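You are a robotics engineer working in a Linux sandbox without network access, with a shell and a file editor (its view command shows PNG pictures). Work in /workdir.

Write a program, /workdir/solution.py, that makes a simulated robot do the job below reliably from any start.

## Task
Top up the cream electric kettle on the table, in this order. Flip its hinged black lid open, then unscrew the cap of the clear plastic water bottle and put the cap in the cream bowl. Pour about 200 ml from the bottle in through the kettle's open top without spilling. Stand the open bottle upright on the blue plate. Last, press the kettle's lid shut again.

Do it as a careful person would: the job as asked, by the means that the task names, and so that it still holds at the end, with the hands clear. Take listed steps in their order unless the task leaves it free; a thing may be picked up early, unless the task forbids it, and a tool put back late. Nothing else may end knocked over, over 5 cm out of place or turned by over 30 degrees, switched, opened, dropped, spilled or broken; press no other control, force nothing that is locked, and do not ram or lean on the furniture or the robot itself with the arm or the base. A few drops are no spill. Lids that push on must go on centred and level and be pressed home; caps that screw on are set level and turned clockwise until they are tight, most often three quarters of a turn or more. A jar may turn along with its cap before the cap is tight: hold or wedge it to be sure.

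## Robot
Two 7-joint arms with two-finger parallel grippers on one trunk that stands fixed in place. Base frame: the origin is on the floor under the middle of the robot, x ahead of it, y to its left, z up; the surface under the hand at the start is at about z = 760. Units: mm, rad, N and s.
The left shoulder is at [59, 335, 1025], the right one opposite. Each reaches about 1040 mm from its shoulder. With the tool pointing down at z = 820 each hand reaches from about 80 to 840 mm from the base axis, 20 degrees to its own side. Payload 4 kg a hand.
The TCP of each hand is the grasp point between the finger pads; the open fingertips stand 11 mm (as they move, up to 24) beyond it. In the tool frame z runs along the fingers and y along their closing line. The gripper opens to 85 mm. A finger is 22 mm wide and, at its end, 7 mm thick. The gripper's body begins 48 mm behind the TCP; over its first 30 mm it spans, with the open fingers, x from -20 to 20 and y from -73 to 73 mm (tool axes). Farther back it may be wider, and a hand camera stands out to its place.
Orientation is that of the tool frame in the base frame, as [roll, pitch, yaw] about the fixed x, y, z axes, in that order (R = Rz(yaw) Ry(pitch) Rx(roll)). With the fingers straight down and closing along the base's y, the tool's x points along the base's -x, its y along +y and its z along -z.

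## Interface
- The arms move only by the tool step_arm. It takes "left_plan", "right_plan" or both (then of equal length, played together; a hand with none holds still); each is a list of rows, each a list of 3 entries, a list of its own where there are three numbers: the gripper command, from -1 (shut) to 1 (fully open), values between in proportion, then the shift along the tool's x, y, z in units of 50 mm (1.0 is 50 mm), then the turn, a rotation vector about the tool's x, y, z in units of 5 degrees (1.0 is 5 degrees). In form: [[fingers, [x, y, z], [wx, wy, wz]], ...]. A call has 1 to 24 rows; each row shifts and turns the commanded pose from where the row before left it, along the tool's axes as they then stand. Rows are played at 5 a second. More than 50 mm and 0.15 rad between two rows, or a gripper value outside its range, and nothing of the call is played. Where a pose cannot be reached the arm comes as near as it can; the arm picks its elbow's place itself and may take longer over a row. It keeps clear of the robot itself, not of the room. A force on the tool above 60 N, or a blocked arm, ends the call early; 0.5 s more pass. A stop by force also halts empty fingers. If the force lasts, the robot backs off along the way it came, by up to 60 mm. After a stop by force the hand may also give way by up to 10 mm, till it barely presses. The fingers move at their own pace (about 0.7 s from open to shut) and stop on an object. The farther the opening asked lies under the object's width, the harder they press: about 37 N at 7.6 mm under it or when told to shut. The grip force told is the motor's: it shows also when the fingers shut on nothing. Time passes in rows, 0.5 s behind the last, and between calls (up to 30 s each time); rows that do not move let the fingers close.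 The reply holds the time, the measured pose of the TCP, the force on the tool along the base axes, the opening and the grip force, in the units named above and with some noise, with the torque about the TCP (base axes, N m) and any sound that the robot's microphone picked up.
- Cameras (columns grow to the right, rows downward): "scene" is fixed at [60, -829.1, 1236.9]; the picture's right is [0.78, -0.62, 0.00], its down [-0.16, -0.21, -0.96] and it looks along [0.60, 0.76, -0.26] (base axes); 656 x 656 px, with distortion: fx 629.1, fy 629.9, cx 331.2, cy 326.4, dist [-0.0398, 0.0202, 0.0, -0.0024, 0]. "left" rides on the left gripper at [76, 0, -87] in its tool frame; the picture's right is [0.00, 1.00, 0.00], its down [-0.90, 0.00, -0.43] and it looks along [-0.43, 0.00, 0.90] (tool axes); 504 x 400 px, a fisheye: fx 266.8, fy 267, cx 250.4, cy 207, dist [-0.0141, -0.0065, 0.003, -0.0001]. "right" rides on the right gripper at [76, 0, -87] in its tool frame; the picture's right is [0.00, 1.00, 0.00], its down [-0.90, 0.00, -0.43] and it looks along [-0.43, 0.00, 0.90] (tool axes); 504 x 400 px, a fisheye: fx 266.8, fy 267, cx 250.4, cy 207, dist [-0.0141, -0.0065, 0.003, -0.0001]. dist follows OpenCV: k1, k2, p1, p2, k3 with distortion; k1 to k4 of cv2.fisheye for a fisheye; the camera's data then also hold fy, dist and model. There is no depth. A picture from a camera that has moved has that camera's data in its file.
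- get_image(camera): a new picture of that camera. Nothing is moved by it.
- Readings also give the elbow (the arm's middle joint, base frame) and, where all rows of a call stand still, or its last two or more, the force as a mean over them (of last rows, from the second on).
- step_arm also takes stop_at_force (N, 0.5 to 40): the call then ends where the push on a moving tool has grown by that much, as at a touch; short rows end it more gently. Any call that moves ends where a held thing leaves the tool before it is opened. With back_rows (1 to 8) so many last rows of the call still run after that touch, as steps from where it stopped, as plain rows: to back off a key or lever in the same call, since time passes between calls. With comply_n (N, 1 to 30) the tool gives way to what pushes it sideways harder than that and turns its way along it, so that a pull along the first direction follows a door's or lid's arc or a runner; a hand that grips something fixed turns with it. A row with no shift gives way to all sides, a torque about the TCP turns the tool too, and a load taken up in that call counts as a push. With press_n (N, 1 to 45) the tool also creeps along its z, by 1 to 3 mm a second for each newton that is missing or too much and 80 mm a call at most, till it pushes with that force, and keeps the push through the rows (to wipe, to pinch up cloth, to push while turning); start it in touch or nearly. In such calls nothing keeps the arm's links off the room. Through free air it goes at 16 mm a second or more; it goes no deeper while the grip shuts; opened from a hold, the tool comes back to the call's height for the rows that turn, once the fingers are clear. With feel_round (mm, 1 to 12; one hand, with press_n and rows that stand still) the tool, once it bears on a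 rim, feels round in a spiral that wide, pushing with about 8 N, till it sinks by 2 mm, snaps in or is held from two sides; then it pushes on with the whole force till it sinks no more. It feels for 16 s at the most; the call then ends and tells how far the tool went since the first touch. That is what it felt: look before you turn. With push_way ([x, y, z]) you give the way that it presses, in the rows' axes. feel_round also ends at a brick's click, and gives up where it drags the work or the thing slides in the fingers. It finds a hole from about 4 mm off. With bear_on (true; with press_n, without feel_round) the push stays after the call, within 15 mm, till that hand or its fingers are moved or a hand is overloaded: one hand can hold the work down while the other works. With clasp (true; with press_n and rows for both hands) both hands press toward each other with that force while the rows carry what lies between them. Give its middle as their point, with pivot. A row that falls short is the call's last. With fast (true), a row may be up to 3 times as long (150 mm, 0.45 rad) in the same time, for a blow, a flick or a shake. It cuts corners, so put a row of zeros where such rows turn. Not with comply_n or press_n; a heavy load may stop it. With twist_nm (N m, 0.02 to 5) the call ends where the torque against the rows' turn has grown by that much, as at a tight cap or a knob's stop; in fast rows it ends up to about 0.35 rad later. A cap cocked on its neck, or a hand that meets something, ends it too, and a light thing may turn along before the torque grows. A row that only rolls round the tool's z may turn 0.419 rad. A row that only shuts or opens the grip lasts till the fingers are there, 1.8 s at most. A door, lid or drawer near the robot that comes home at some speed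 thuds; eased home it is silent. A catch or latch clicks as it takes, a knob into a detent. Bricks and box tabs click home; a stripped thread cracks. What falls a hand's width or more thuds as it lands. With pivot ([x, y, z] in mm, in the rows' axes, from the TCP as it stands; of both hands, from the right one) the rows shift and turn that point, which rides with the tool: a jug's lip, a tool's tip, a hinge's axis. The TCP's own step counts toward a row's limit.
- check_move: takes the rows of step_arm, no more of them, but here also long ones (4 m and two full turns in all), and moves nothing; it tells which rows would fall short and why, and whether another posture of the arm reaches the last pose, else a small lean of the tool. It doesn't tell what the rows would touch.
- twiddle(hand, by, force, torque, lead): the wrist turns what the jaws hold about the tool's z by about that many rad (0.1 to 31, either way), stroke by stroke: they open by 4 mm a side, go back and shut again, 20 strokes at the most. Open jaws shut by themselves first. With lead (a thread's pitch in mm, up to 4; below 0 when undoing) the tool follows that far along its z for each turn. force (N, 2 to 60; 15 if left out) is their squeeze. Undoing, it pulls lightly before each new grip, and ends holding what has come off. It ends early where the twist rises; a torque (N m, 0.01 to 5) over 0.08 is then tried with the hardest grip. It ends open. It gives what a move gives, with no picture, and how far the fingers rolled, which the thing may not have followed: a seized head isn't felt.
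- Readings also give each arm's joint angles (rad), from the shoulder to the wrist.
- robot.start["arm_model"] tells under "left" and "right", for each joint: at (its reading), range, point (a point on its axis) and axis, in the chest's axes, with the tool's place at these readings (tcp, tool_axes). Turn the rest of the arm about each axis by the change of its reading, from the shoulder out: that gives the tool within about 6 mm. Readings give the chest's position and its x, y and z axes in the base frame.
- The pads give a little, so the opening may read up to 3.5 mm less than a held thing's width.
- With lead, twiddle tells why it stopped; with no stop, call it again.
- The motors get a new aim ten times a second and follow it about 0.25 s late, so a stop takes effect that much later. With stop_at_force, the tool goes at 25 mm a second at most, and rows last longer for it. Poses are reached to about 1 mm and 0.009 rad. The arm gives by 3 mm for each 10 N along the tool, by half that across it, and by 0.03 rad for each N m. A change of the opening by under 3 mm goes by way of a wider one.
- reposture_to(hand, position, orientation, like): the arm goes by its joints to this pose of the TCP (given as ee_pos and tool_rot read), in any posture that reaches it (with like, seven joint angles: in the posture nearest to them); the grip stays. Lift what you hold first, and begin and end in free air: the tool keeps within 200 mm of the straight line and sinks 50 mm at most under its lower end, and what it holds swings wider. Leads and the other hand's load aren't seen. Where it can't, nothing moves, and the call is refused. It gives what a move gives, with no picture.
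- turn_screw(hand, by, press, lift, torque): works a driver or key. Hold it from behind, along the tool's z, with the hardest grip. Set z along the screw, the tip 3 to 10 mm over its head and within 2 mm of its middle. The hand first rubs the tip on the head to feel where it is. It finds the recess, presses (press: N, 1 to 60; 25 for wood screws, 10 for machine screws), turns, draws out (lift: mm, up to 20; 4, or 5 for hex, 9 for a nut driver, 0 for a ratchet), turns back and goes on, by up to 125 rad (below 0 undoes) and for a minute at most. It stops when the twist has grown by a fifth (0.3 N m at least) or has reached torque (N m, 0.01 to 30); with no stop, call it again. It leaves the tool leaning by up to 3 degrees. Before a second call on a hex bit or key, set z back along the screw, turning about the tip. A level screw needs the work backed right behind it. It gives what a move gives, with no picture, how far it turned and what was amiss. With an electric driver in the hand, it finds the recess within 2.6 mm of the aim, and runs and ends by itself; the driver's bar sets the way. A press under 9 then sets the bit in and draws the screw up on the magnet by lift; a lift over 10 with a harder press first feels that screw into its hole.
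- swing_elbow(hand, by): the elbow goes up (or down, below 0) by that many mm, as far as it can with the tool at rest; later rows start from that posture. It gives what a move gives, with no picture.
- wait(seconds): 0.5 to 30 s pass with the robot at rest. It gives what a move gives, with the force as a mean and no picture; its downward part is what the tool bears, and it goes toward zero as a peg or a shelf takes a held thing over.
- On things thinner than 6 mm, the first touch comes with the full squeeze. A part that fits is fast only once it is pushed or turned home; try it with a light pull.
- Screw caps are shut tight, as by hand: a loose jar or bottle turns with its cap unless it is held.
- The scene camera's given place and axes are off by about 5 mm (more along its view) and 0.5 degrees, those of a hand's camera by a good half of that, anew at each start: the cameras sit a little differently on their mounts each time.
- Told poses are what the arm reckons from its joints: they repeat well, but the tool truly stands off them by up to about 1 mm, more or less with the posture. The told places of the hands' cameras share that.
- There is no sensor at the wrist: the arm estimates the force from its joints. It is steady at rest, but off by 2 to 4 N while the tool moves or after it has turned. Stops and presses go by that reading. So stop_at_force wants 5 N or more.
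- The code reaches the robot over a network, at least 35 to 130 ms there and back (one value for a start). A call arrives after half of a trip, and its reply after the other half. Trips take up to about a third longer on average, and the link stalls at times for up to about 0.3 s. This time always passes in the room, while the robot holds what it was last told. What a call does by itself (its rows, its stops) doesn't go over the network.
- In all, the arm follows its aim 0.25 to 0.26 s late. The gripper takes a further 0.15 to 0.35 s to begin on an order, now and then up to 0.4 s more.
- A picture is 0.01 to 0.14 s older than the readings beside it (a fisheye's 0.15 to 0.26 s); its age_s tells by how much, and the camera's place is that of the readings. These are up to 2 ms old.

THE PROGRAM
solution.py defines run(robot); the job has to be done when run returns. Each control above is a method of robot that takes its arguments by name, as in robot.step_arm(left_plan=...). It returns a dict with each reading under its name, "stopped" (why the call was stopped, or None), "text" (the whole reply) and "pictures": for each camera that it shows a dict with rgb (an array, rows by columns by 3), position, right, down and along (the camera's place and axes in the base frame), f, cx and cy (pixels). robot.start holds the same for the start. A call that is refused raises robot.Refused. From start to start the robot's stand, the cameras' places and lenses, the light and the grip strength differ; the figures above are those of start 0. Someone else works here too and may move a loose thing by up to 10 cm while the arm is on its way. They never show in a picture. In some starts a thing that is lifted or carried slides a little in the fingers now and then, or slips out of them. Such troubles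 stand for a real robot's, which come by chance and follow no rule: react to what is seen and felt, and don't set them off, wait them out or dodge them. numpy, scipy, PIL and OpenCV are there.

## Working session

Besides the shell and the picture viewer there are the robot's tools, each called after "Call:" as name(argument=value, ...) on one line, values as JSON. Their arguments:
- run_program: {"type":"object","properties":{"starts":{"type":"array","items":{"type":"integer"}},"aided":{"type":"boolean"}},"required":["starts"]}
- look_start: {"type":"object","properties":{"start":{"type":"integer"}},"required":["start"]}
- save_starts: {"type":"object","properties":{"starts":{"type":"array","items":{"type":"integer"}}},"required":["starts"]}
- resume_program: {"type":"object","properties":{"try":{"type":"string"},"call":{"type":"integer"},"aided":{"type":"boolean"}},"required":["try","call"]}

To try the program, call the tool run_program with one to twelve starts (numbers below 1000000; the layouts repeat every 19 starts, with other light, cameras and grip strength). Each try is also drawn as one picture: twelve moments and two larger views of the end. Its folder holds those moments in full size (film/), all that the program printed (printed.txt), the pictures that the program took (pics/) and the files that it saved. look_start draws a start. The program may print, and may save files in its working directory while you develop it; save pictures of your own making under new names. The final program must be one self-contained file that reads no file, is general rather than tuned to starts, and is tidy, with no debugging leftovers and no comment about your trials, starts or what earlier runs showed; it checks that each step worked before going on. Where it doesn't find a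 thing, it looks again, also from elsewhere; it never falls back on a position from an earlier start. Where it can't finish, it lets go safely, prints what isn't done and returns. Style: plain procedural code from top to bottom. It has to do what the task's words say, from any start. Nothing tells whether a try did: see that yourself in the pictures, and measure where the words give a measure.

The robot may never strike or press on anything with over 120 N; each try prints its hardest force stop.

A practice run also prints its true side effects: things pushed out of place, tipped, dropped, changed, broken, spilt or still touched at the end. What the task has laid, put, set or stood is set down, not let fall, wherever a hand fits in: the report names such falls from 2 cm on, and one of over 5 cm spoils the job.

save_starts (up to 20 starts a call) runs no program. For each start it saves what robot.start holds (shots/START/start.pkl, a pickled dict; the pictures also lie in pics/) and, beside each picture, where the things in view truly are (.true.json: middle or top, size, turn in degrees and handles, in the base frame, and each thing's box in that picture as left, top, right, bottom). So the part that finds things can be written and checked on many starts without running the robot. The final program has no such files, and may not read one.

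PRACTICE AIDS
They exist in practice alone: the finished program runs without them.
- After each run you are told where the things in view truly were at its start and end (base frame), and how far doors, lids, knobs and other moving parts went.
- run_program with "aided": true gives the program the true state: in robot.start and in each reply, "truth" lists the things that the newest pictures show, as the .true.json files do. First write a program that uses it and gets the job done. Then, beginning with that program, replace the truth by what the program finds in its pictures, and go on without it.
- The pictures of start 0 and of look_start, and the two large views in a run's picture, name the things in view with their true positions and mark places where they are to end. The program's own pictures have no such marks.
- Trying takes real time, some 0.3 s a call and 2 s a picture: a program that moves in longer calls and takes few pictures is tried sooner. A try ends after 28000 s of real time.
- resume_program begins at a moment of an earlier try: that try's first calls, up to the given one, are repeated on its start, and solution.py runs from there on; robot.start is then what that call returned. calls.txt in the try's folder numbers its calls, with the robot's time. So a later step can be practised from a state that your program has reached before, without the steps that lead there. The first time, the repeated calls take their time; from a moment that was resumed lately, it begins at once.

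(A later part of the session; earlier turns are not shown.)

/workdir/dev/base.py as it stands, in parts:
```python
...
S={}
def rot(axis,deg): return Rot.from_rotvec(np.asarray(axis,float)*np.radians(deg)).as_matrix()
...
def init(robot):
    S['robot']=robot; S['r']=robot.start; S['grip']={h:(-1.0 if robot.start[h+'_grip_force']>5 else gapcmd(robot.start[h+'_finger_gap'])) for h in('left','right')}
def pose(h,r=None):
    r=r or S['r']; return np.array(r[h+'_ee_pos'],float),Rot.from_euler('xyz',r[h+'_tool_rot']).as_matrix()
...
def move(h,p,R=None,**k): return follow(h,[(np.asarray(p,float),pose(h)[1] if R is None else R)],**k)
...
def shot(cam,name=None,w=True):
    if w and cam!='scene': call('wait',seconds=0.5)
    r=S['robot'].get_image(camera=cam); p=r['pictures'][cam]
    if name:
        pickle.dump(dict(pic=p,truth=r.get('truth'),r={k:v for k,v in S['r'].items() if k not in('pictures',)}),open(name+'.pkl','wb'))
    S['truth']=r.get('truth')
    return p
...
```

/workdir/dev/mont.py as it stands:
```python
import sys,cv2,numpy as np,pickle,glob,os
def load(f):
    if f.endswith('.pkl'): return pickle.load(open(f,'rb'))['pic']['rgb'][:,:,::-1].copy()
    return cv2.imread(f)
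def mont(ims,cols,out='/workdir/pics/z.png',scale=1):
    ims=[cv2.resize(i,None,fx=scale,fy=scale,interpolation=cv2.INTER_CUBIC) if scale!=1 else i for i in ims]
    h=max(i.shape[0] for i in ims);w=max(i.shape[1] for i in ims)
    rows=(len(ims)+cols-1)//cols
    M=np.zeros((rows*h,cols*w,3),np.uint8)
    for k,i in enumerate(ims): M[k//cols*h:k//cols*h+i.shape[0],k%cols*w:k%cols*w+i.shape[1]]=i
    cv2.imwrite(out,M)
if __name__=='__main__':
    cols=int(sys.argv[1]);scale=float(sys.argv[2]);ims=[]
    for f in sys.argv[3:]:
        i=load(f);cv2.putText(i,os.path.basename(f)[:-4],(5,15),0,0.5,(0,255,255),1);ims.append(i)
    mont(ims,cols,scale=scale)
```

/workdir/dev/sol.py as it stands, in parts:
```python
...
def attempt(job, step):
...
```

Call:
run_program(starts=[3,5,10,11,12,13,14,15,16,17,18,19], aided=true)

```text
start 3: the program ran to its end; ended at 217 s after 122 calls; force stops 0; side effects: none; picture: runs/014_start3/film.png
truly, at the start (base frame, mm): electric kettle lid middle [619.0, 134.0, 959.0], turned to -0.0 degrees (shut 0.0, open 82.0); water bottle middle [590.0, -120.0, 866.0], turned 90.0 degrees; electric kettle middle [620.0, 162.0, 858.0], turned 90.0 degrees; side plate middle [710.0, -330.0, 770.0], turned 90.0 degrees; lid middle [590.0, -120.0, 970.0], turned 90.0 degrees; cereal bowl middle [490.0, -300.0, 794.0], turned 90.0 degrees
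truly, at the end (base frame, mm): electric kettle lid middle [619.0, 141.0, 959.0], turned to -0.0 degrees (shut 0.0, open 82.0); water bottle middle [710.0, -330.0, 873.0], turned 86.0 degrees; electric kettle middle [620.0, 169.0, 858.0], turned 89.0 degrees; side plate middle [710.0, -330.0, 770.0], turned 90.0 degrees; cereal bowl middle [490.0, -300.0, 794.0], turned 90.0 degrees; lid middle [488.0, -301.0, 774.0], turned -25.0 degrees
truly, parts that move: electric kettle lid turns from 0 (shut) to 82 (open) degrees: -0 at the start, -0 to 82 on the way, -0 at the end; electric kettle switch turns from 0 (shut) to 14 (open) degrees: -0 at the start, -0 to -0 on the way, 0 at the end
Poured about 201 ml.
The kettle is topped up.
real 472 s

start 5: the program ran to its end; ended at 304 s after 201 calls; force stops 0; side effects: none; picture: runs/014_start5/film.png
truly, at the start (base frame, mm): electric kettle lid middle [619.0, 183.0, 959.0], turned to -0.0 degrees (shut 0.0, open 82.0); water bottle middle [590.0, -70.0, 866.0], turned 90.0 degrees; electric kettle middle [620.0, 211.0, 858.0], turned 90.0 degrees; side plate middle [710.0, -280.0, 770.0], turned 90.0 degrees; lid middle [590.0, -70.0, 970.0], turned 90.0 degrees; cereal bowl middle [490.0, -250.0, 794.0], turned 90.0 degrees
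truly, at the end (base frame, mm): electric kettle lid middle [620.0, 184.0, 959.0], turned to -0.0 degrees (shut 0.0, open 82.0); water bottle middle [705.0, -282.0, 873.0], turned 37.0 degrees; electric kettle middle [621.0, 212.0, 858.0], turned 89.0 degrees; side plate middle [710.0, -280.0, 770.0], turned 90.0 degrees; cereal bowl middle [490.0, -250.0, 794.0], turned 90.0 degrees; lid middle [488.0, -250.0, 774.0], turned -19.0 degrees
truly, parts that move: electric kettle lid turns from 0 (shut) to 82 (open) degrees: -0 at the start, -0 to 82 on the way, -0 at the end; electric kettle switch turns from 0 (shut) to 14 (open) degrees: -0 at the start, -0 to -0 on the way, 0 at the end
Poured about 203 ml.
The kettle is topped up.
real 548 s

start 10: the program ran to its end; ended at 203 s after 122 calls; force stops 0; side effects: none; picture: runs/014_start10/film.png
truly, at the start (base frame, mm): electric kettle lid middle [569.0, 183.0, 959.0], turned to -0.0 degrees (shut 0.0, open 82.0); water bottle middle [540.0, -70.0, 866.0], turned 90.0 degrees; electric kettle middle [570.0, 211.0, 858.0], turned 90.0 degrees; side plate middle [660.0, -280.0, 770.0], turned 90.0 degrees; lid middle [540.0, -70.0, 970.0], turned 90.0 degrees; cereal bowl middle [440.0, -250.0, 794.0], turned 90.0 degrees
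truly, at the end (base frame, mm): electric kettle lid middle [569.0, 184.0, 959.0], turned to -0.0 degrees (shut 0.0, open 82.0); water bottle middle [657.0, -282.0, 873.0], turned 84.0 degrees; electric kettle middle [570.0, 212.0, 858.0], turned 89.0 degrees; side plate middle [660.0, -280.0, 770.0], turned 90.0 degrees; cereal bowl middle [440.0, -250.0, 794.0], turned 90.0 degrees; lid middle [437.0, -250.0, 774.0], turned -17.0 degrees; electric kettle switch middle [667.0, 235.0, 782.0], turned to 0.0 degrees (shut 0.0, open 14.0)
truly, parts that move: electric kettle lid turns from 0 (shut) to 82 (open) degrees: -0 at the start, -0 to 82 on the way, -0 at the end; electric kettle switch turns from 0 (shut) to 14 (open) degrees: -0 at the start, -0 to -0 on the way, 0 at the end
Poured about 200 ml.
The kettle is topped up.
real 469 s

start 11: the program ran to its end; ended at 212 s after 123 calls; force stops 0; side effects: none; picture: runs/014_start11/film.png
truly, at the start (base frame, mm): electric kettle lid middle [619.0, 183.0, 959.0], turned to -0.0 degrees (shut 0.0, open 82.0); water bottle middle [590.0, -70.0, 866.0], turned 90.0 degrees; electric kettle middle [620.0, 211.0, 858.0], turned 90.0 degrees; side plate middle [710.0, -280.0, 770.0], turned 90.0 degrees; lid middle [590.0, -70.0, 970.0], turned 90.0 degrees; cereal bowl middle [490.0, -250.0, 794.0], turned 90.0 degrees
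truly, at the end (base frame, mm): electric kettle lid middle [619.0, 184.0, 959.0], turned to -0.0 degrees (shut 0.0, open 82.0); water bottle middle [707.0, -283.0, 873.0], turned 84.0 degrees; electric kettle middle [619.0, 212.0, 858.0], turned 90.0 degrees; side plate middle [710.0, -280.0, 770.0], turned 90.0 degrees; cereal bowl middle [490.0, -250.0, 794.0], turned 90.0 degrees; lid middle [489.0, -250.0, 774.0], turned -18.0 degrees
truly, parts that move: electric kettle lid turns from 0 (shut) to 82 (open) degrees: -0 at the start, -0 to 82 on the way, -0 at the end; electric kettle switch turns from 0 (shut) to 14 (open) degrees: -0 at the start, -0 to -0 on the way, 0 at the end
Poured about 199 ml.
The kettle is topped up.
real 396 s

start 12: the program ran to its end; ended at 308 s after 200 calls; force stops 0; side effects: none; picture: runs/014_start12/film.png
truly, at the start (base frame, mm): electric kettle lid middle [569.0, 183.0, 959.0], turned to -0.0 degrees (shut 0.0, open 82.0); water bottle middle [540.0, -70.0, 866.0], turned 90.0 degrees; electric kettle middle [570.0, 211.0, 858.0], turned 90.0 degrees; side plate middle [660.0, -280.0, 770.0], turned 90.0 degrees; lid middle [540.0, -70.0, 970.0], turned 90.0 degrees; cereal bowl middle [440.0, -250.0, 794.0], turned 90.0 degrees
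truly, at the end (base frame, mm): electric kettle lid middle [569.0, 185.0, 959.0], turned to -0.0 degrees (shut 0.0, open 82.0); water bottle middle [656.0, -283.0, 873.0], turned 88.0 degrees; electric kettle middle [570.0, 213.0, 858.0], turned 90.0 degrees; side plate middle [660.0, -280.0, 770.0], turned 90.0 degrees; cereal bowl middle [440.0, -250.0, 794.0], turned 90.0 degrees; lid middle [438.0, -249.0, 774.0], turned -18.0 degrees; electric kettle switch middle [666.0, 237.0, 782.0], turned to 0.0 degrees (shut 0.0, open 14.0)
truly, parts that move: electric kettle lid turns from 0 (shut) to 82 (open) degrees: -0 at the start, -0 to 82 on the way, -0 at the end; electric kettle switch turns from 0 (shut) to 14 (open) degrees: -0 at the start, -0 to -0 on the way, 0 at the end
Poured about 190 ml.
The kettle is topped up.
real 507 s

start 13: the program ran to its end; ended at 211 s after 123 calls; force stops 0; side effects: none; picture: runs/014_start13/film.png
truly, at the start (base frame, mm): electric kettle lid middle [619.0, 183.0, 959.0], turned to -0.0 degrees (shut 0.0, open 82.0); water bottle middle [590.0, -70.0, 866.0], turned 90.0 degrees; electric kettle middle [620.0, 211.0, 858.0], turned 90.0 degrees; side plate middle [710.0, -280.0, 770.0], turned 90.0 degrees; lid middle [590.0, -70.0, 970.0], turned 90.0 degrees; cereal bowl middle [490.0, -250.0, 794.0], turned 90.0 degrees
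truly, at the end (base frame, mm): electric kettle lid middle [619.0, 184.0, 959.0], turned to -0.0 degrees (shut 0.0, open 82.0); water bottle middle [709.0, -281.0, 873.0], turned 84.0 degrees; electric kettle middle [620.0, 212.0, 858.0], turned 89.0 degrees; side plate middle [710.0, -280.0, 770.0], turned 90.0 degrees; cereal bowl middle [490.0, -250.0, 794.0], turned 90.0 degrees; lid middle [487.0, -249.0, 774.0], turned -19.0 degrees
truly, parts that move: electric kettle lid turns from 0 (shut) to 82 (open) degrees: -0 at the start, -0 to 82 on the way, -0 at the end; electric kettle switch turns from 0 (shut) to 14 (open) degrees: -0 at the start, -0 to -0 on the way, 0 at the end
Poured about 201 ml.
The kettle is topped up.
real 463 s

start 14: the program ran to its end; ended at 265 s after 161 calls; force stops 0; side effects: none; picture: runs/014_start14/film.png
truly, at the start (base frame, mm): electric kettle lid middle [569.0, 184.0, 959.0], turned to -0.0 degrees (shut 0.0, open 82.0); water bottle middle [540.0, -70.0, 866.0], turned 90.0 degrees; electric kettle middle [570.0, 212.0, 858.0], turned 90.0 degrees; side plate middle [660.0, -280.0, 770.0], turned 90.0 degrees; lid middle [540.0, -70.0, 970.0], turned 90.0 degrees; cereal bowl middle [440.0, -250.0, 794.0], turned 90.0 degrees
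truly, at the end (base frame, mm): electric kettle lid middle [568.0, 184.0, 959.0], turned to -0.0 degrees (shut 0.0, open 82.0); water bottle middle [655.0, -282.0, 873.0], turned 68.0 degrees; electric kettle middle [569.0, 212.0, 858.0], turned 90.0 degrees; side plate middle [660.0, -280.0, 770.0], turned 90.0 degrees; cereal bowl middle [440.0, -250.0, 794.0], turned 90.0 degrees; lid middle [438.0, -250.0, 774.0], turned -18.0 degrees; electric kettle switch middle [666.0, 235.0, 782.0], turned to 0.0 degrees (shut 0.0, open 14.0)
truly, parts that move: electric kettle lid turns from 0 (shut) to 82 (open) degrees: -0 at the start, -0 to 82 on the way, -0 at the end; electric kettle switch turns from 0 (shut) to 14 (open) degrees: -0 at the start, -0 to -0 on the way, 0 at the end
Poured about 187 ml.
The kettle is topped up.
real 472 s

start 15: the program ran to its end; ended at 206 s after 122 calls; force stops 0; side effects: none; picture: runs/014_start15/film.png
truly, at the start (base frame, mm): electric kettle lid middle [619.0, 184.0, 959.0], turned to -0.0 degrees (shut 0.0, open 82.0); water bottle middle [590.0, -70.0, 866.0], turned 90.0 degrees; electric kettle middle [620.0, 212.0, 858.0], turned 90.0 degrees; side plate middle [710.0, -280.0, 770.0], turned 90.0 degrees; lid middle [590.0, -70.0, 970.0], turned 90.0 degrees; cereal bowl middle [490.0, -250.0, 794.0], turned 90.0 degrees
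truly, at the end (base frame, mm): electric kettle lid middle [618.0, 184.0, 959.0], turned to -0.0 degrees (shut 0.0, open 82.0); water bottle middle [710.0, -281.0, 873.0], turned 79.0 degrees; electric kettle middle [619.0, 212.0, 858.0], turned 90.0 degrees; side plate middle [710.0, -280.0, 770.0], turned 90.0 degrees; cereal bowl middle [490.0, -250.0, 794.0], turned 90.0 degrees; lid middle [487.0, -250.0, 774.0], turned -19.0 degrees
truly, parts that move: electric kettle lid turns from 0 (shut) to 82 (open) degrees: -0 at the start, -0 to 82 on the way, -0 at the end; electric kettle switch turns from 0 (shut) to 14 (open) degrees: -0 at the start, -0 to -0 on the way, 0 at the end
Poured about 200 ml.
The kettle is topped up.
real 395 s

start 16: the program ran to its end; ended at 214 s after 123 calls; force stops 0; side effects: none; picture: runs/014_start16/film.png
truly, at the start (base frame, mm): electric kettle lid middle [569.0, 183.0, 959.0], turned to -0.0 degrees (shut 0.0, open 82.0); water bottle middle [540.0, -70.0, 866.0], turned 90.0 degrees; electric kettle middle [570.0, 211.0, 858.0], turned 90.0 degrees; side plate middle [660.0, -280.0, 770.0], turned 90.0 degrees; lid middle [540.0, -70.0, 970.0], turned 90.0 degrees; cereal bowl middle [440.0, -250.0, 794.0], turned 90.0 degrees
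truly, at the end (base frame, mm): electric kettle lid middle [571.0, 184.0, 959.0], turned to -0.0 degrees (shut 0.0, open 82.0); water bottle middle [657.0, -282.0, 873.0], turned 85.0 degrees; electric kettle middle [571.0, 212.0, 858.0], turned 89.0 degrees; side plate middle [660.0, -280.0, 770.0], turned 90.0 degrees; cereal bowl middle [440.0, -250.0, 794.0], turned 90.0 degrees; lid middle [439.0, -251.0, 774.0], turned -17.0 degrees; electric kettle switch middle [668.0, 235.0, 782.0], turned to 0.0 degrees (shut 0.0, open 14.0)
truly, parts that move: electric kettle lid turns from 0 (shut) to 82 (open) degrees: -0 at the start, -0 to 82 on the way, -0 at the end; electric kettle switch turns from 0 (shut) to 14 (open) degrees: -0 at the start, -0 to -0 on the way, 0 at the end
Poured about 199 ml.
The kettle is topped up.
real 394 s

start 17: the program ran to its end; ended at 219 s after 123 calls; force stops 0; side effects: none; picture: runs/014_start17/film.png
truly, at the start (base frame, mm): electric kettle lid middle [619.0, 184.0, 959.0], turned to -0.0 degrees (shut 0.0, open 82.0); water bottle middle [590.0, -70.0, 866.0], turned 90.0 degrees; electric kettle middle [620.0, 212.0, 858.0], turned 90.0 degrees; side plate middle [710.0, -280.0, 770.0], turned 90.0 degrees; lid middle [590.0, -70.0, 970.0], turned 90.0 degrees; cereal bowl middle [490.0, -250.0, 794.0], turned 90.0 degrees
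truly, at the end (base frame, mm): electric kettle lid middle [619.0, 183.0, 959.0], turned to -0.0 degrees (shut 0.0, open 82.0); water bottle middle [708.0, -280.0, 873.0], turned 84.0 degrees; electric kettle middle [620.0, 211.0, 858.0], turned 90.0 degrees; side plate middle [710.0, -280.0, 770.0], turned 90.0 degrees; cereal bowl middle [490.0, -250.0, 794.0], turned 90.0 degrees; lid middle [489.0, -250.0, 774.0], turned -19.0 degrees
truly, parts that move: electric kettle lid turns from 0 (shut) to 82 (open) degrees: -0 at the start, -0 to 82 on the way, -0 at the end; electric kettle switch turns from 0 (shut) to 14 (open) degrees: -0 at the start, -0 to -0 on the way, 0 at the end
Poured about 197 ml.
The kettle is topped up.
real 400 s

start 18: the program ran to its end; ended at 208 s after 122 calls; force stops 0; side effects: none; picture: runs/014_start18/film.png
truly, at the start (base frame, mm): electric kettle lid middle [619.0, 183.0, 959.0], turned to -0.0 degrees (shut 0.0, open 82.0); water bottle middle [590.0, -70.0, 866.0], turned 90.0 degrees; electric kettle middle [620.0, 211.0, 858.0], turned 90.0 degrees; side plate middle [710.0, -280.0, 770.0], turned 90.0 degrees; lid middle [590.0, -70.0, 970.0], turned 90.0 degrees; cereal bowl middle [490.0, -250.0, 794.0], turned 90.0 degrees
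truly, at the end (base frame, mm): electric kettle lid middle [619.0, 184.0, 959.0], turned to -0.0 degrees (shut 0.0, open 82.0); water bottle middle [709.0, -282.0, 873.0], turned 84.0 degrees; electric kettle middle [620.0, 212.0, 858.0], turned 89.0 degrees; side plate middle [710.0, -280.0, 770.0], turned 90.0 degrees; cereal bowl middle [490.0, -250.0, 794.0], turned 90.0 degrees; lid middle [489.0, -250.0, 774.0], turned -19.0 degrees
truly, parts that move: electric kettle lid turns from 0 (shut) to 82 (open) degrees: -0 at the start, -0 to 82 on the way, -0 at the end; electric kettle switch turns from 0 (shut) to 14 (open) degrees: -0 at the start, -0 to -0 on the way, 0 at the end
Poured about 200 ml.
The kettle is topped up.
real 421 s

start 19: the program ran to its end; ended at 212 s after 123 calls; force stops 0; side effects: none; picture: runs/014_start19/film.png
truly, at the start (base frame, mm): electric kettle lid middle [619.0, 133.0, 959.0], turned to -0.0 degrees (shut 0.0, open 82.0); water bottle middle [590.0, -120.0, 866.0], turned 90.0 degrees; electric kettle middle [620.0, 161.0, 858.0], turned 90.0 degrees; side plate middle [710.0, -330.0, 770.0], turned 90.0 degrees; lid middle [590.0, -120.0, 970.0], turned 90.0 degrees
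truly, at the end (base frame, mm): electric kettle lid middle [620.0, 135.0, 959.0], turned to -0.0 degrees (shut 0.0, open 82.0); water bottle middle [707.0, -332.0, 873.0], turned 86.0 degrees; electric kettle middle [621.0, 163.0, 858.0], turned 89.0 degrees; side plate middle [710.0, -330.0, 770.0], turned 90.0 degrees; cereal bowl middle [490.0, -300.0, 794.0], turned 90.0 degrees; lid middle [490.0, -300.0, 774.0], turned -24.0 degrees
truly, parts that move: electric kettle lid turns from 0 (shut) to 82 (open) degrees: -0 at the start, -0 to 82 on the way, -0 at the end; electric kettle switch turns from 0 (shut) to 14 (open) degrees: -0 at the start, -0 to -0 on the way, 0 at the end
Poured about 200 ml.
The kettle is topped up.
real 429 s
```

```bash
cd /workdir; cat > dev/brief.sh <<'E'
#!/bin/bash
grep "see_grasp \[\|water_level\|NOT FOUND\|TRUTH moved \(water\|side\|cereal\)\|attempt.*False\|check:\|put_bottle_down\|move_bottle\|hold_bottle/grip" $1/log.txt | sed 's/ el \[.*q \[[^]]*\]//; s/TRUTH moved water bottle.*->/  B/; s/now None//; s/^ *//' | cut -c1-150
E
chmod +x dev/brief.sh; for s in 5 12 14; do echo "== $s"; dev/brief.sh runs/014_start$s; done
```

```text
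== 5
40 t=67.1 hold_bottle/grip/set_fingers L 1 p [592.7 -72.4 874.6] F [-1.3 -2.  -0.8] gap 62.6  
B [622.0, 37.0, 868.0] yaw 130.0 tilt 6 
see_grasp [65.4 -0.   4.4] lean 0.0
water_level 139.5
77 t=129.2 put_bottle_down/move_bottle/carry_over L 12 p [589.7 -68.4 911.4] F [ 1.2 -2.2 -4. ] gap 63.4  
79   pic v079_l move_bottle/lower_bottle/see_grasp
B [590.0, -71.0, 884.0] yaw 93.0 tilt 6 
see_grasp [65.4 -0.   4.4] lean -0.5
80 t=131.2 move_bottle/lower_bottle/lower L 1 p [588.2 -69.2 907.2] F [-0.1  0.3 -2.7] gap 63.4  
81 t=133.2 move_bottle/lower_bottle/lower L 10 p [589.  -68.7 895.4] F [-0.5 -0.2 -4.7] gap 63.4 stopped in row 7 (left hand): the force on the tool c
83 t=137.7 pour/put_bottle_down/leave_bottle L 13 p [524.8 -19.9 970.9] F [ 0.  -1.6 -3.2] gap 85.0  
B [574.0, -75.0, 866.0] yaw 75.0 tilt 0 
107 t=162.7 hold_bottle/grip/set_fingers L 1 p [576.1 -76.4 875.5] F [ 1.1 -1.   0.9] gap 63.4  
B [621.0, 36.0, 868.0] yaw 106.0 tilt 7 
see_grasp [65.2 -0.   0.7] lean -5.5
water_level 133.5
116 t=176.3 put_bottle_down/move_bottle/carry_over L 13 p [570.  -69.1 909.8] F [-0.4 -1.  -6.9] gap 62.3  
118   pic v118_l move_bottle/lower_bottle/see_grasp
B [567.0, -69.0, 883.0] yaw 68.0 tilt 8 
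see_grasp [65.4 -0.  -0.5] lean -5.5
119 t=178.3 move_bottle/lower_bottle/lower L 1 p [570.7 -72.9 907.1] F [ 0.2  2.9 -3.7] gap 62.3  
120 t=180.3 move_bottle/lower_bottle/lower L 10 p [570.7 -71.9 895.9] F [ 0.2 -0.9 -3.1] gap 62.3 stopped in row 7 (left hand): the force on the tool 
122 t=184.8 pour/put_bottle_down/leave_bottle L 14 p [508.2 -22.4 971.1] F [ 0.1 -1.5 -0.2] gap 85.3  
B [546.0, -72.0, 866.0] yaw 48.0 tilt 0 
146 t=209.9 hold_bottle/grip/set_fingers L 1 p [547.6 -73.2 874.4] F [-2.5 -3.2  2.3] gap 63.7  
B [619.0, 40.0, 883.0] yaw 88.0 tilt 0 
see_grasp [86.3 -0.  -0.1] lean 0.5
water_level 139.5
B [619.0, 52.0, 980.0] yaw 83.0 tilt 52 
see_grasp [85.5 -0.   1. ] lean 0.5
B [617.0, 39.0, 884.0] yaw 85.0 tilt 1 
see_grasp [85.3 -0.  -1.2] lean 0.0
water_level 138.5
B [704.0, -282.0, 894.0] yaw 37.0 tilt 0 
see_grasp [85.3 -0.  -1.6] lean 0.0
B [705.0, -282.0, 873.0] yaw 37.0 tilt 0 
== 12
39 t=61.8 hold_bottle/grip/set_fingers L 1 p [542.9 -69.7 874.6] F [-0.6  1.8 -1.1] gap 62.4  
B [567.0, 33.0, 867.0] yaw 129.0 tilt 2 
see_grasp [64.1 -0.  -1.2] lean -3.0
water_level 135.5
76 t=128.6 put_bottle_down/move_bottle/carry_over L 13 p [540.9 -67.6 912.4] F [-0.9  1.2 -4.3] gap 62.8  
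78   pic v078_l move_bottle/lower_bottle/see_grasp
B [537.0, -68.0, 884.0] yaw 90.0 tilt 4 
see_grasp [64.1 -0.  -1.8] lean 7.5
79 t=130.9 move_bottle/lower_bottle/lower L 2 p [551.3 -76.1 907.9] F [-0.2  1.2 -6.2] gap 62.8  
80 t=133.1 move_bottle/lower_bottle/lower L 10 p [551.5 -76.1 897.2] F [ 0.6 -0.8 -2.6] gap 62.4 stopped in row 7 (left hand): the force on the tool c
82 t=137.4 pour/put_bottle_down/leave_bottle L 13 p [489.9 -24.2 972.1] F [ 0.2 -2.9  1.2] gap 85.3  
B [558.0, -90.0, 866.0] yaw 90.0 tilt 0 
106 t=163.0 hold_bottle/grip/set_fingers L 1 p [561.6 -89.7 874.8] F [-0.4 -1.  -0.6] gap 62.4  
B [570.0, 31.0, 868.0] yaw 129.0 tilt 6 
see_grasp [64.6 -0.  -0.7] lean -2.5
water_level 137.5
115 t=176.8 put_bottle_down/move_bottle/carry_over L 13 p [560.4 -86.5 910.3] F [-0.2 -0.6 -5.5] gap 61.9  
117   pic v117_l move_bottle/lower_bottle/see_grasp
B [559.0, -90.0, 881.0] yaw 93.0 tilt 3 
see_grasp [63.6 -0.   0.7] lean 8.5
118 t=179.1 move_bottle/lower_bottle/lower L 2 p [568.  -95.9 908.9] F [-0.8  1.2 -3.3] gap 61.9  
119 t=181.1 move_bottle/lower_bottle/lower L 10 p [568.  -95.3 897.2] F [ 1.3 -0.9 -2.3] gap 61.9 stopped in row 7 (left hand): the force on the tool 
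121 t=185.8 pour/put_bottle_down/leave_bottle L 14 p [506.5 -42.7 972.1] F [ 0.5 -4.  -1.8] gap 85.3  
B [579.0, -115.0, 866.0] yaw 93.0 tilt 0 
145 t=211.5 hold_bottle/grip/set_fingers L 1 p [ 583.  -115.6  874.8] F [ 1.7 -1.3  0.9] gap 61.1  
B [565.0, 35.0, 884.0] yaw 133.0 tilt 1 
see_grasp [84.6  0.  -3.4] lean 0.0
water_level 139.0
B [568.0, 48.0, 983.0] yaw 147.0 tilt 52 
see_grasp [85.   0.  -1.4] lean 0.0
B [566.0, 35.0, 886.0] yaw 134.0 tilt 1 
see_grasp [84.8 -0.  -3.3] lean -0.0
water_level 139.0
B [656.0, -281.0, 894.0] yaw 88.0 tilt 0 
see_grasp [84.9 -0.  -3.1] lean 0.0
B [656.0, -283.0, 873.0] yaw 88.0 tilt 0 
== 14
39 t=64.3 hold_bottle/grip/set_fingers L 1 p [542.4 -71.8 874.5] F [ 0.  -0.5  1.4] gap 62.5  
B [565.0, 34.0, 868.0] yaw 128.0 tilt 6 
see_grasp [64.7 -0.  -2.9] lean -4.0
water_level 135.0
76 t=131.0 put_bottle_down/move_bottle/carry_over L 13 p [541.5 -68.6 911.5] F [-0.5 -1.4 -4. ] gap 63.6  
78   pic v078_l move_bottle/lower_bottle/see_grasp
B [537.0, -67.0, 884.0] yaw 89.0 tilt 6 
see_grasp [64.7 -0.  -4. ] lean -5.0
79 t=133.2 move_bottle/lower_bottle/lower L 1 p [540.4 -71.1 907.5] F [-0.2  1.3 -3.5] gap 63.6  
80 t=135.2 move_bottle/lower_bottle/lower L 10 p [541.7 -71.1 895.7] F [-0.5 -0.2 -3.1] gap 63.6 stopped in row 7 (left hand): the force on the tool c
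82 t=139.8 pour/put_bottle_down/leave_bottle L 13 p [480.6 -19.3 971.2] F [ 1.9 -0.2  0.3] gap 84.7  
B [518.0, -70.0, 866.0] yaw 73.0 tilt 0 
106 t=167.0 hold_bottle/grip/set_fingers L 1 p [519.1 -71.4 873.8] F [ 1.   0.6 -1.1] gap 62.9  
B [566.0, 36.0, 884.0] yaw 113.0 tilt 0 
see_grasp [85.3  0.  -0.8] lean 1.0
water_level 140.0
B [568.0, 50.0, 982.0] yaw 125.0 tilt 52 
see_grasp [85.   0.   0.8] lean 1.0
B [567.0, 36.0, 886.0] yaw 113.0 tilt 1 
see_grasp [85.1  0.  -0.6] lean 1.0
water_level 139.5
B [656.0, -283.0, 893.0] yaw 68.0 tilt 1 
see_grasp [85.1  0.  -1. ] lean 0.0
B [655.0, -282.0, 873.0] yaw 68.0 tilt 0 
```

```bash
cd /workdir; for d in runs/014_*; do echo $d; grep -B9 "open_lid/swing_lid L 24" $d/log.txt | grep "spot kettle" | tail -1 | tr -d '\n';  grep "_lid/swing_lid L 24" $d/log.txt | sed 's/.* L 24//; s/gap.*//' | tr -d '\n'; grep -c "NOT FOUND" $d/log.txt; grep "TRUTH moved electric kettle \[" $d/log.txt | cut -c35-100; done
```

```text
runs/014_start10
       spot kettle [569.  180.7  90.1] 0 p [ 569.8  264.  1038.1] F [ 3.6 -1.  -7.7]  p [569.2 168.7 997.1] F [-2.5 -1.2  4.5] 0
runs/014_start11
       spot kettle [619.9 181.9  89.9] 0 p [ 620.1  266.3 1036.9] F [-1.4 -1.9 -8.8]  p [618.9 168.1 997.5] F [-1.  -6.4  6. ] 0
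runs/014_start12
       spot kettle [568.7 180.7  90.1] 0 p [ 569.3  264.6 1039.5] F [ 0.2 -5.5 -0.3]  p [569.1 170.3 996.9] F [-4.2 -5.1  1.5] 0
runs/014_start13
       spot kettle [619.4 181.2  89.8] 0 p [ 619.5  265.7 1037.1] F [ 1.9 -6.6 -9.5]  p [618.5 167.  996.8] F [-2.6 -3.5  0.7] 0
runs/014_start14
       spot kettle [569.4 181.3  90.1] 0 p [ 569.2  265.7 1037.8] F [ 5.9 -0.8 -3.1]  p [569.1 168.8 997.7] F [ 2.2 -2.9  1.5] 0
runs/014_start15
       spot kettle [619.1 181.   90. ] 0 p [ 619.9  265.9 1038.4] F [-1.7 -2.2 -6.6]  p [619.1 168.7 998.5] F [ 1.1 -6.   0. ] 0
runs/014_start16
       spot kettle [570.6 181.   90.1] 0 p [ 571.   265.  1039.2] F [-1.7 -4.7 -6.8]  p [570.9 169.1 998.5] F [-3.6 -4.2  3.7] 0
runs/014_start17
       spot kettle [619.7 180.7  90. ] 0 p [ 619.8  265.7 1038.2] F [-1.  -5.2 -6.1]  p [619.2 167.2 997.7] F [-0.4 -3.2 -0.1] 0
runs/014_start18
       spot kettle [620. 182.  90.] 0 p [ 620.2  266.9 1037. ] F [  0.    2.2 -10.5]  p [620.3 168.7 996.3] F [-0.6  1.2  2.6] 0
runs/014_start19
       spot kettle [621.  131.5  90.1] 0 p [ 621.   215.8 1037.1] F [ 0.   1.8 -7.1]  p [620.8 119.3 996.9] F [-5.2 -3.4  0.7] 0
runs/014_start3
       spot kettle [620.4 133.1  90.2] 0 p [ 620.3  216.5 1039.3] F [  2.9  -4.6 -11.3]  p [619.8 125.5 997.9] F [-6.7  2.7  3.4] 0
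[620.0, 162.0, 858.0] -> [620.0, 168.0, 858.0] yaw 90.0 tilt 0 now
runs/014_start5
       spot kettle [620.3 180.6  90. ] 0 p [ 620.5  265.6 1038.2] F [-2.8 -3.6  1.4]  p [620.7 168.6 996.7] F [-4.5 -2.8  3.3] 0
```

```bash
cd /workdir; python3 dev/mont.py 3 1.3 runs/014_start5/v075_l.pkl runs/014_start5/v079_l.pkl runs/014_start5/v118_l.pkl runs/014_start12/v078_l.pkl runs/014_start12/v117_l.pkl runs/014_start14/v078_l.pkl; sed -n '68,78p' runs/014_start5/calls.txt | cut -c1-200; grep -n "come_to_kettle\|watch_kettle" runs/014_start5/log.txt | cut -c1-150 | head -5; cat dev/base.py | head -60
```

```text
68 115.2 s get_image
69 120.5 s step_arm
70 121.7 s wait
71 121.7 s get_image
72 121.9 s check_move
73 124.9 s step_arm
74 126.0 s wait
75 126.0 s get_image
76 126.2 s check_move
77 129.2 s step_arm
78 130.2 s wait
88:69 t=120.5 pour/watch_kettle/to_watch R 23 p [ 548.5  -89.1 1149. ] F [-2.7 -2.2  1.4] gap 42.1 el [ 182 -342 1427] q [-0.1  0.3 -0.1  1.5 -0.9  1.
89:71   pic v071_r pour/watch_kettle
92:73 t=124.9 pour/come_to_kettle L 12 p [620.   39.  895.3] F [ 0.1 -4.7  4.2] gap 63.4 el [ 359   92 1201] q [ 0.7  1.1 -0.2  2.  -0.8 -1.7  0.2]  
130:108 t=167.7 pour/watch_kettle/to_watch R 22 p [ 547.4  -80.2 1152.2] F [-2.7 -0.2  1.7] gap 42.1 el [ 181 -342 1428] q [-0.1  0.3 -0.1  1.5 -0.9  
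131:110   pic v110_r pour/watch_kettle
import numpy as np, cv2, pickle, time
from scipy.spatial.transform import Rotation as Rot
np.set_printoptions(precision=3,suppress=True,linewidth=200)
X,Y,Z=np.eye(3)
S={}
def rot(axis,deg): return Rot.from_rotvec(np.asarray(axis,float)*np.radians(deg)).as_matrix()
def unit(v): v=np.asarray(v,float); return v/np.linalg.norm(v)
def frame(z,xh):
    z=unit(z); y=unit(np.cross(z,xh)); return np.column_stack([np.cross(y,z),y,z])
def side(az,pitch): # tool pointing along azimuth, pitched down, camera up
    return rot(Z,az)@rot(Y,pitch)@frame(X,Z)
def init(robot):
    S['robot']=robot; S['r']=robot.start; S['grip']={h:(-1.0 if robot.start[h+'_grip_force']>5 else gapcmd(robot.start[h+'_finger_gap'])) for h in('left','right')}
def pose(h,r=None):
    r=r or S['r']; return np.array(r[h+'_ee_pos'],float),Rot.from_euler('xyz',r[h+'_tool_rot']).as_matrix()
def call(name,**k):
    r=getattr(S['robot'],name)(**k)
    if 'left_ee_pos' in r: S['r']=r
    return r
def rows_for(p,R,path,g,mm=45,deg=8):
    rows=[]
    for q,Q in path:
        q=np.asarray(q,float)
        w=Rot.from_matrix(R.T@Q).as_rotvec()
        n=max(1,int(np.ceil(max(np.linalg.norm(q-p)/mm,np.degrees(np.linalg.norm(w))/deg))))
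        d=(q-p)/n
        for i in range(n):
            Ri=R@Rot.from_rotvec(w*i/n).as_matrix()
            rows.append([g,(Ri.T@d/50).tolist(),(np.degrees(w/n)/5).tolist()])
        p,R=q,Q
    return rows
def follow(h,path,mm=45,deg=8,**k):
    p,R=pose(h); rows=rows_for(p,R,path,S['grip'][h],mm,deg)
    for i in range(0,len(rows),24):
        r=call('step_arm',**{h+'_plan':rows[i:i+24]},**k)
        if r['stopped']: break
    p,R=pose(h)
    print('%s t=%.1f'%(h,r['t']),'pos',p,'err',p-path[-1][0],'ang %.2f'%np.degrees(Rot.from_matrix(R.T@path[-1][1]).magnitude()),'F',r[h+'_wrist_force'],'T',r[h+'_wrist_torque'],'gap',r[h+'_finger_gap'],r[h+'_grip_force'],'q',r[h+'_joint angles'],r['stopped'],extra(r))
    return r
def extra(r):
    return [l for l in r['text'].split('\n') if not l.startswith(('left_','right_','t:','chest','left joints','right joints'))]
def move(h,p,R=None,**k): return follow(h,[(np.asarray(p,float),pose(h)[1] if R is None else R)],**k)
def grip(h,g,n=1):
    S['grip'][h]=g
    r=call('step_arm',**{h+'_plan':[[g,[0,0,0],[0,0,0]]]*n})
    print(h,'grip',g,'gap',r[h+'_finger_gap'],r[h+'_grip_force'],'F',r[h+'_wrist_force'],r['stopped'],extra(r)); return r
def gapcmd(mm): return float(np.clip(mm/42.5-1,-1,1))
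def shot(cam,name=None,w=True):
    if w and cam!='scene': call('wait',seconds=0.5)
    r=S['robot'].get_image(camera=cam); p=r['pictures'][cam]
    if name:
        pickle.dump(dict(pic=p,truth=r.get('truth'),r={k:v for k,v in S['r'].items() if k not in('pictures',)}),open(name+'.pkl','wb'))
    S['truth']=r.get('truth')
    return p
def truth(name,r=None):
    for t in (r or S['robot'].start)['truth']:
        if t['name']==name: return t
# kinematics
def fk(m,q,chest=np.array([0,0,1024.7])):
    R=np.eye(3);t=np.zeros(3);pts=[];axs=[]
```

View /workdir/pics/z.png

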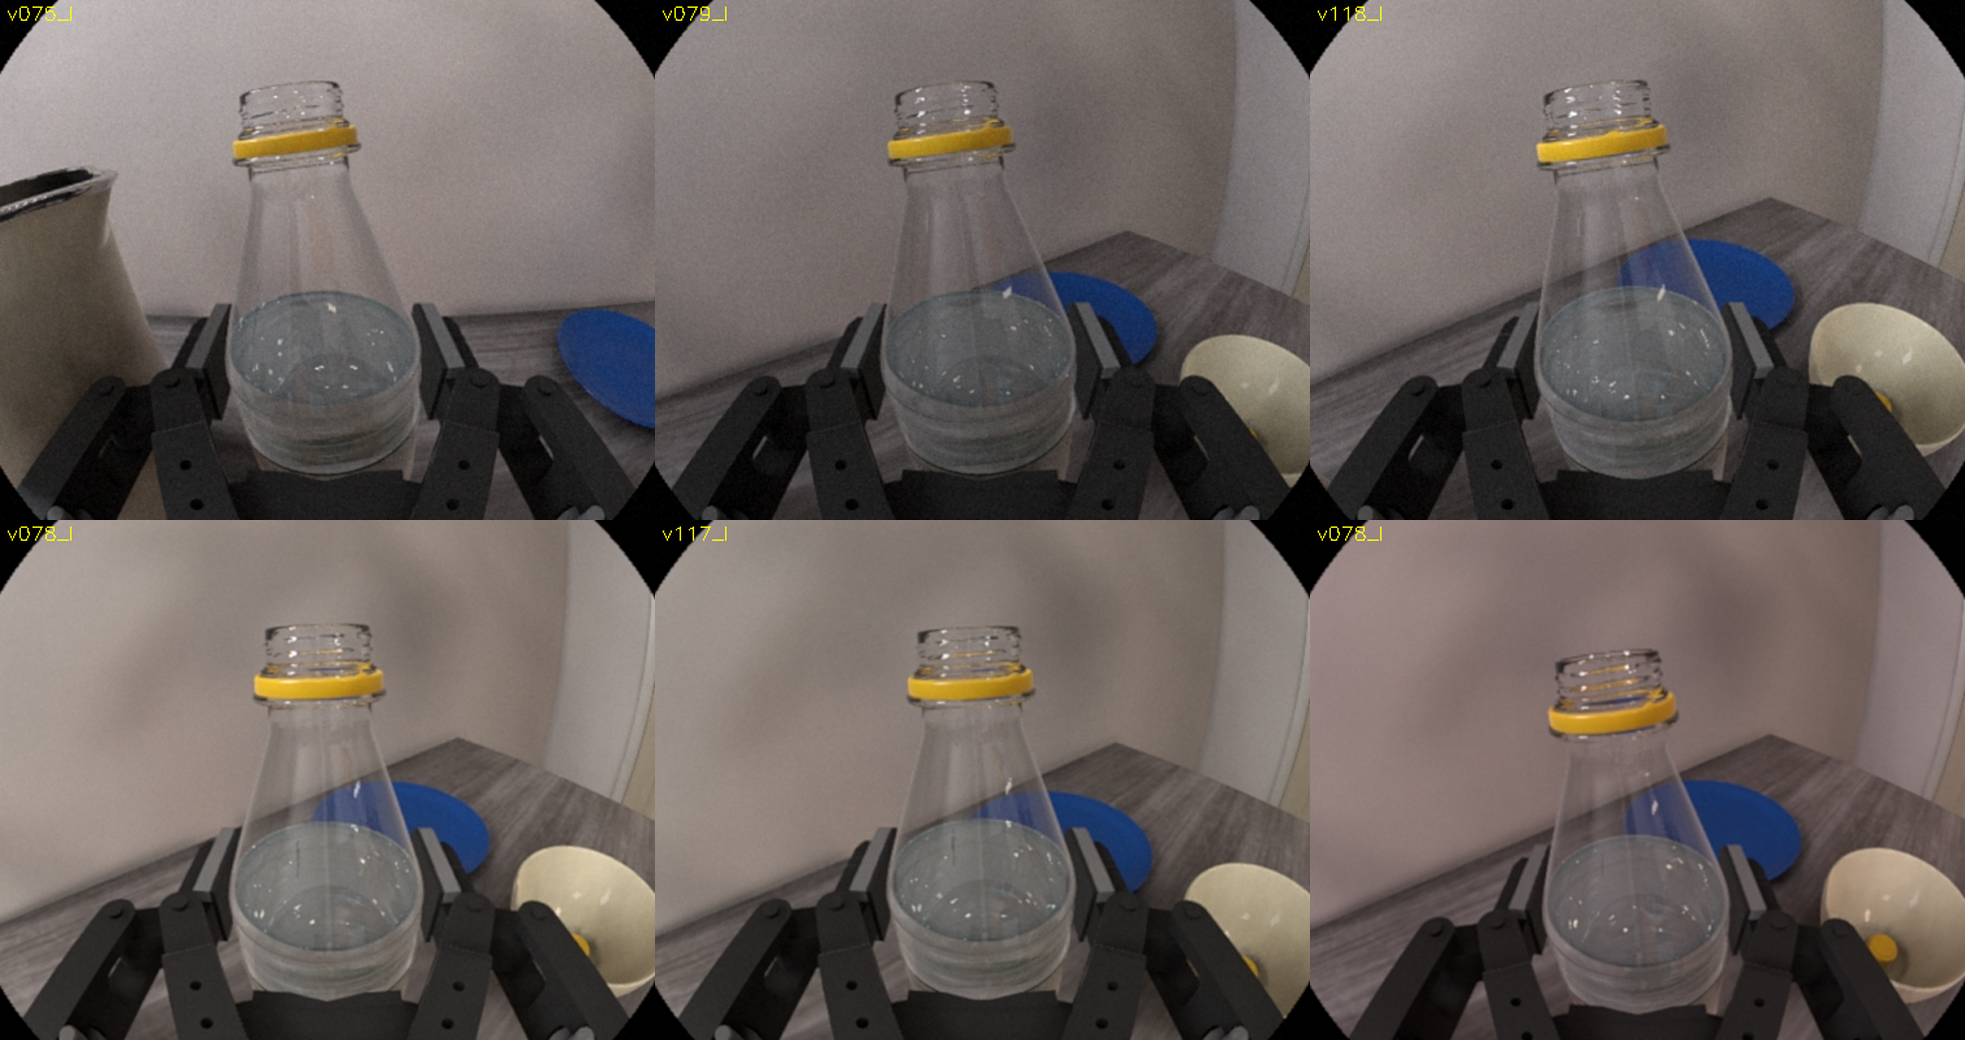

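```bash
cd /workdir; cp solution.py dev/wrapper_solution.py; cat > solution.py <<'E'
import sys; sys.path.insert(0,'/workdir/dev')
from base import *
def show(tag):
    shot('left',tag); p,R=pose('left'); t=[t for t in S['truth'] if t['name']=='water bottle'][0]
    print('   ',tag,t['centre'],'tilt',t['tilt'],'in hand',R.T@(np.array(t['centre'])-p),'F',S['r']['left_wrist_force'])
def run(robot):
    init(robot); S['grip']['left']=-1.0
    p,R=pose('left'); show('a')
    move('left',p+10*Z,mm=20); show('b')
    for i,s in enumerate((0.25,0.5,0.75,1)):
        move('left',p+10*Z+s*np.array([28,108,0]),rot(Z,37*s)@R,mm=20,deg=4); show('c%d'%i)
    move('left',pose('left')[0]+8*Z); show('d')
    move('left',pose('left')[0]+12*Z); show('e')
E
```

```text
(no output)
```

Call:
resume_program(try="014_start5", call=72, aided=true)

```text
start 5: the program ran to its end; ended at 140 s after 23 calls; force stops 0; side effects: spare water is still touched; picture: runs/015_start5/film.png
truly, at the start (base frame, mm): electric kettle lid middle [619.0, 183.0, 959.0], turned to -0.0 degrees (shut 0.0, open 82.0); water bottle middle [590.0, -70.0, 866.0], turned 90.0 degrees; electric kettle middle [620.0, 211.0, 858.0], turned 90.0 degrees; side plate middle [710.0, -280.0, 770.0], turned 90.0 degrees; lid middle [590.0, -70.0, 970.0], turned 90.0 degrees; cereal bowl middle [490.0, -250.0, 794.0], turned 90.0 degrees
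truly, at the end (base frame, mm): electric kettle lid middle [620.0, 233.0, 1016.0], turned to 82.0 degrees (shut 0.0, open 82.0); water bottle middle [618.0, 40.0, 875.0], turned 130.0 degrees; electric kettle middle [620.0, 212.0, 858.0], turned 90.0 degrees; side plate middle [710.0, -280.0, 770.0], turned 90.0 degrees; cereal bowl middle [490.0, -250.0, 794.0], turned 90.0 degrees; mug middle [690.0, 463.0, 807.0], turned 90.0 degrees
truly, parts that move: electric kettle lid turns from 0 (shut) to 82 (open) degrees: -0 at the start, -0 to 82 on the way, 82 at the end
    a [590.0, -69.0, 867.0] tilt 0 in hand [-7.5   -0.534 -4.065] F [2.0, -1.9, 0.0]
left t=124.5 pos [593.6 -71.8 885.3] err [0.7 0.1 0.8] ang 0.01 F [0.2, -3.1, -5.8] T [0.07, -0.48, -0.06] gap 62.6 37.7 q [0.618, 1.145, -0.024, 2.075, 0.026, -1.648, 0.023] None []
    b [591.0, -70.0, 877.0] tilt 0 in hand [-8.3    0.089 -3.078] F [0.2, -2.4, -5.5]
left t=128.2 pos [599.2 -46.4 887.5] err [-0.7 -1.5  3. ] ang 0.10 F [-0.8, -4.4, 3.4] T [0.2, -0.43, 0.03] gap 62.3 37.9 q [0.642, 1.148, -0.086, 2.093, -0.187, -1.686, 0.059] None []
    c0 [598.0, -45.0, 867.0] tilt 1 in hand [-20.497  -0.669  -1.756] F [-0.5, -4.8, 3.5]
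left t=130.5 pos [607.4 -19.  887.5] err [ 0.5 -1.1  3. ] ang 0.78 F [-0.3, -7.1, 6.4] T [0.16, -0.66, 0.3] gap 62.3 37.4 q [0.658, 1.162, -0.145, 2.077, -0.387, -1.719, 0.08] None []
    c1 [606.0, -18.0, 867.0] tilt 1 in hand [-20.475  -0.647  -1.886] F [-0.9, -7.3, 5.3]
left t=132.8 pos [614.    7.6 887.4] err [ 0.1 -1.5  2.9] ang 0.25 F [-0.7, -7.0, 8.4] T [-0.1, -0.61, 0.03] gap 62.3 38.0 q [0.674, 1.161, -0.194, 2.044, -0.576, -1.721, 0.117] None []
    c2 [612.0, 8.0, 867.0] tilt 1 in hand [-20.392  -0.074  -2.115] F [-0.4, -6.7, 8.5]
left t=135.1 pos [620.9  35.5 887.4] err [ 0.  -0.6  2.9] ang 0.35 F [-0.4, -9.4, 13.6] T [-0.05, -0.54, 0.37] gap 62.3 37.9 q [0.681, 1.166, -0.236, 1.988, -0.752, -1.726, 0.15] None []
    c3 [619.0, 36.0, 867.0] tilt 1 in hand [-20.389  -0.561  -1.994] F [-0.3, -8.2, 13.8]
left t=137.0 pos [620.6  38.5 887.3] err [-0.3  3.  -8.1] ang 0.50 F [0.9, -4.4, 2.2] T [0.1, -0.78, 0.07] gap 62.3 38.1 q [0.681, 1.162, -0.232, 1.995, -0.754, -1.723, 0.155] None []
    d [619.0, 39.0, 867.0] tilt 1 in hand [-20.204  -0.491  -1.789] F [0.2, -4.8, 1.6]
left t=138.8 pos [620.2  40.  894.6] err [-0.6  1.6 -4.6] ang 0.99 F [1.0, -2.9, -5.8] T [0.29, -0.55, 0.0] gap 62.3 37.9 q [0.677, 1.133, -0.237, 2.011, -0.764, -1.7, 0.175] None []
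    e [618.0, 40.0, 875.0] tilt 1 in hand [-20.821   0.304  -1.973] F [1.4, -3.1, -6.3]
```

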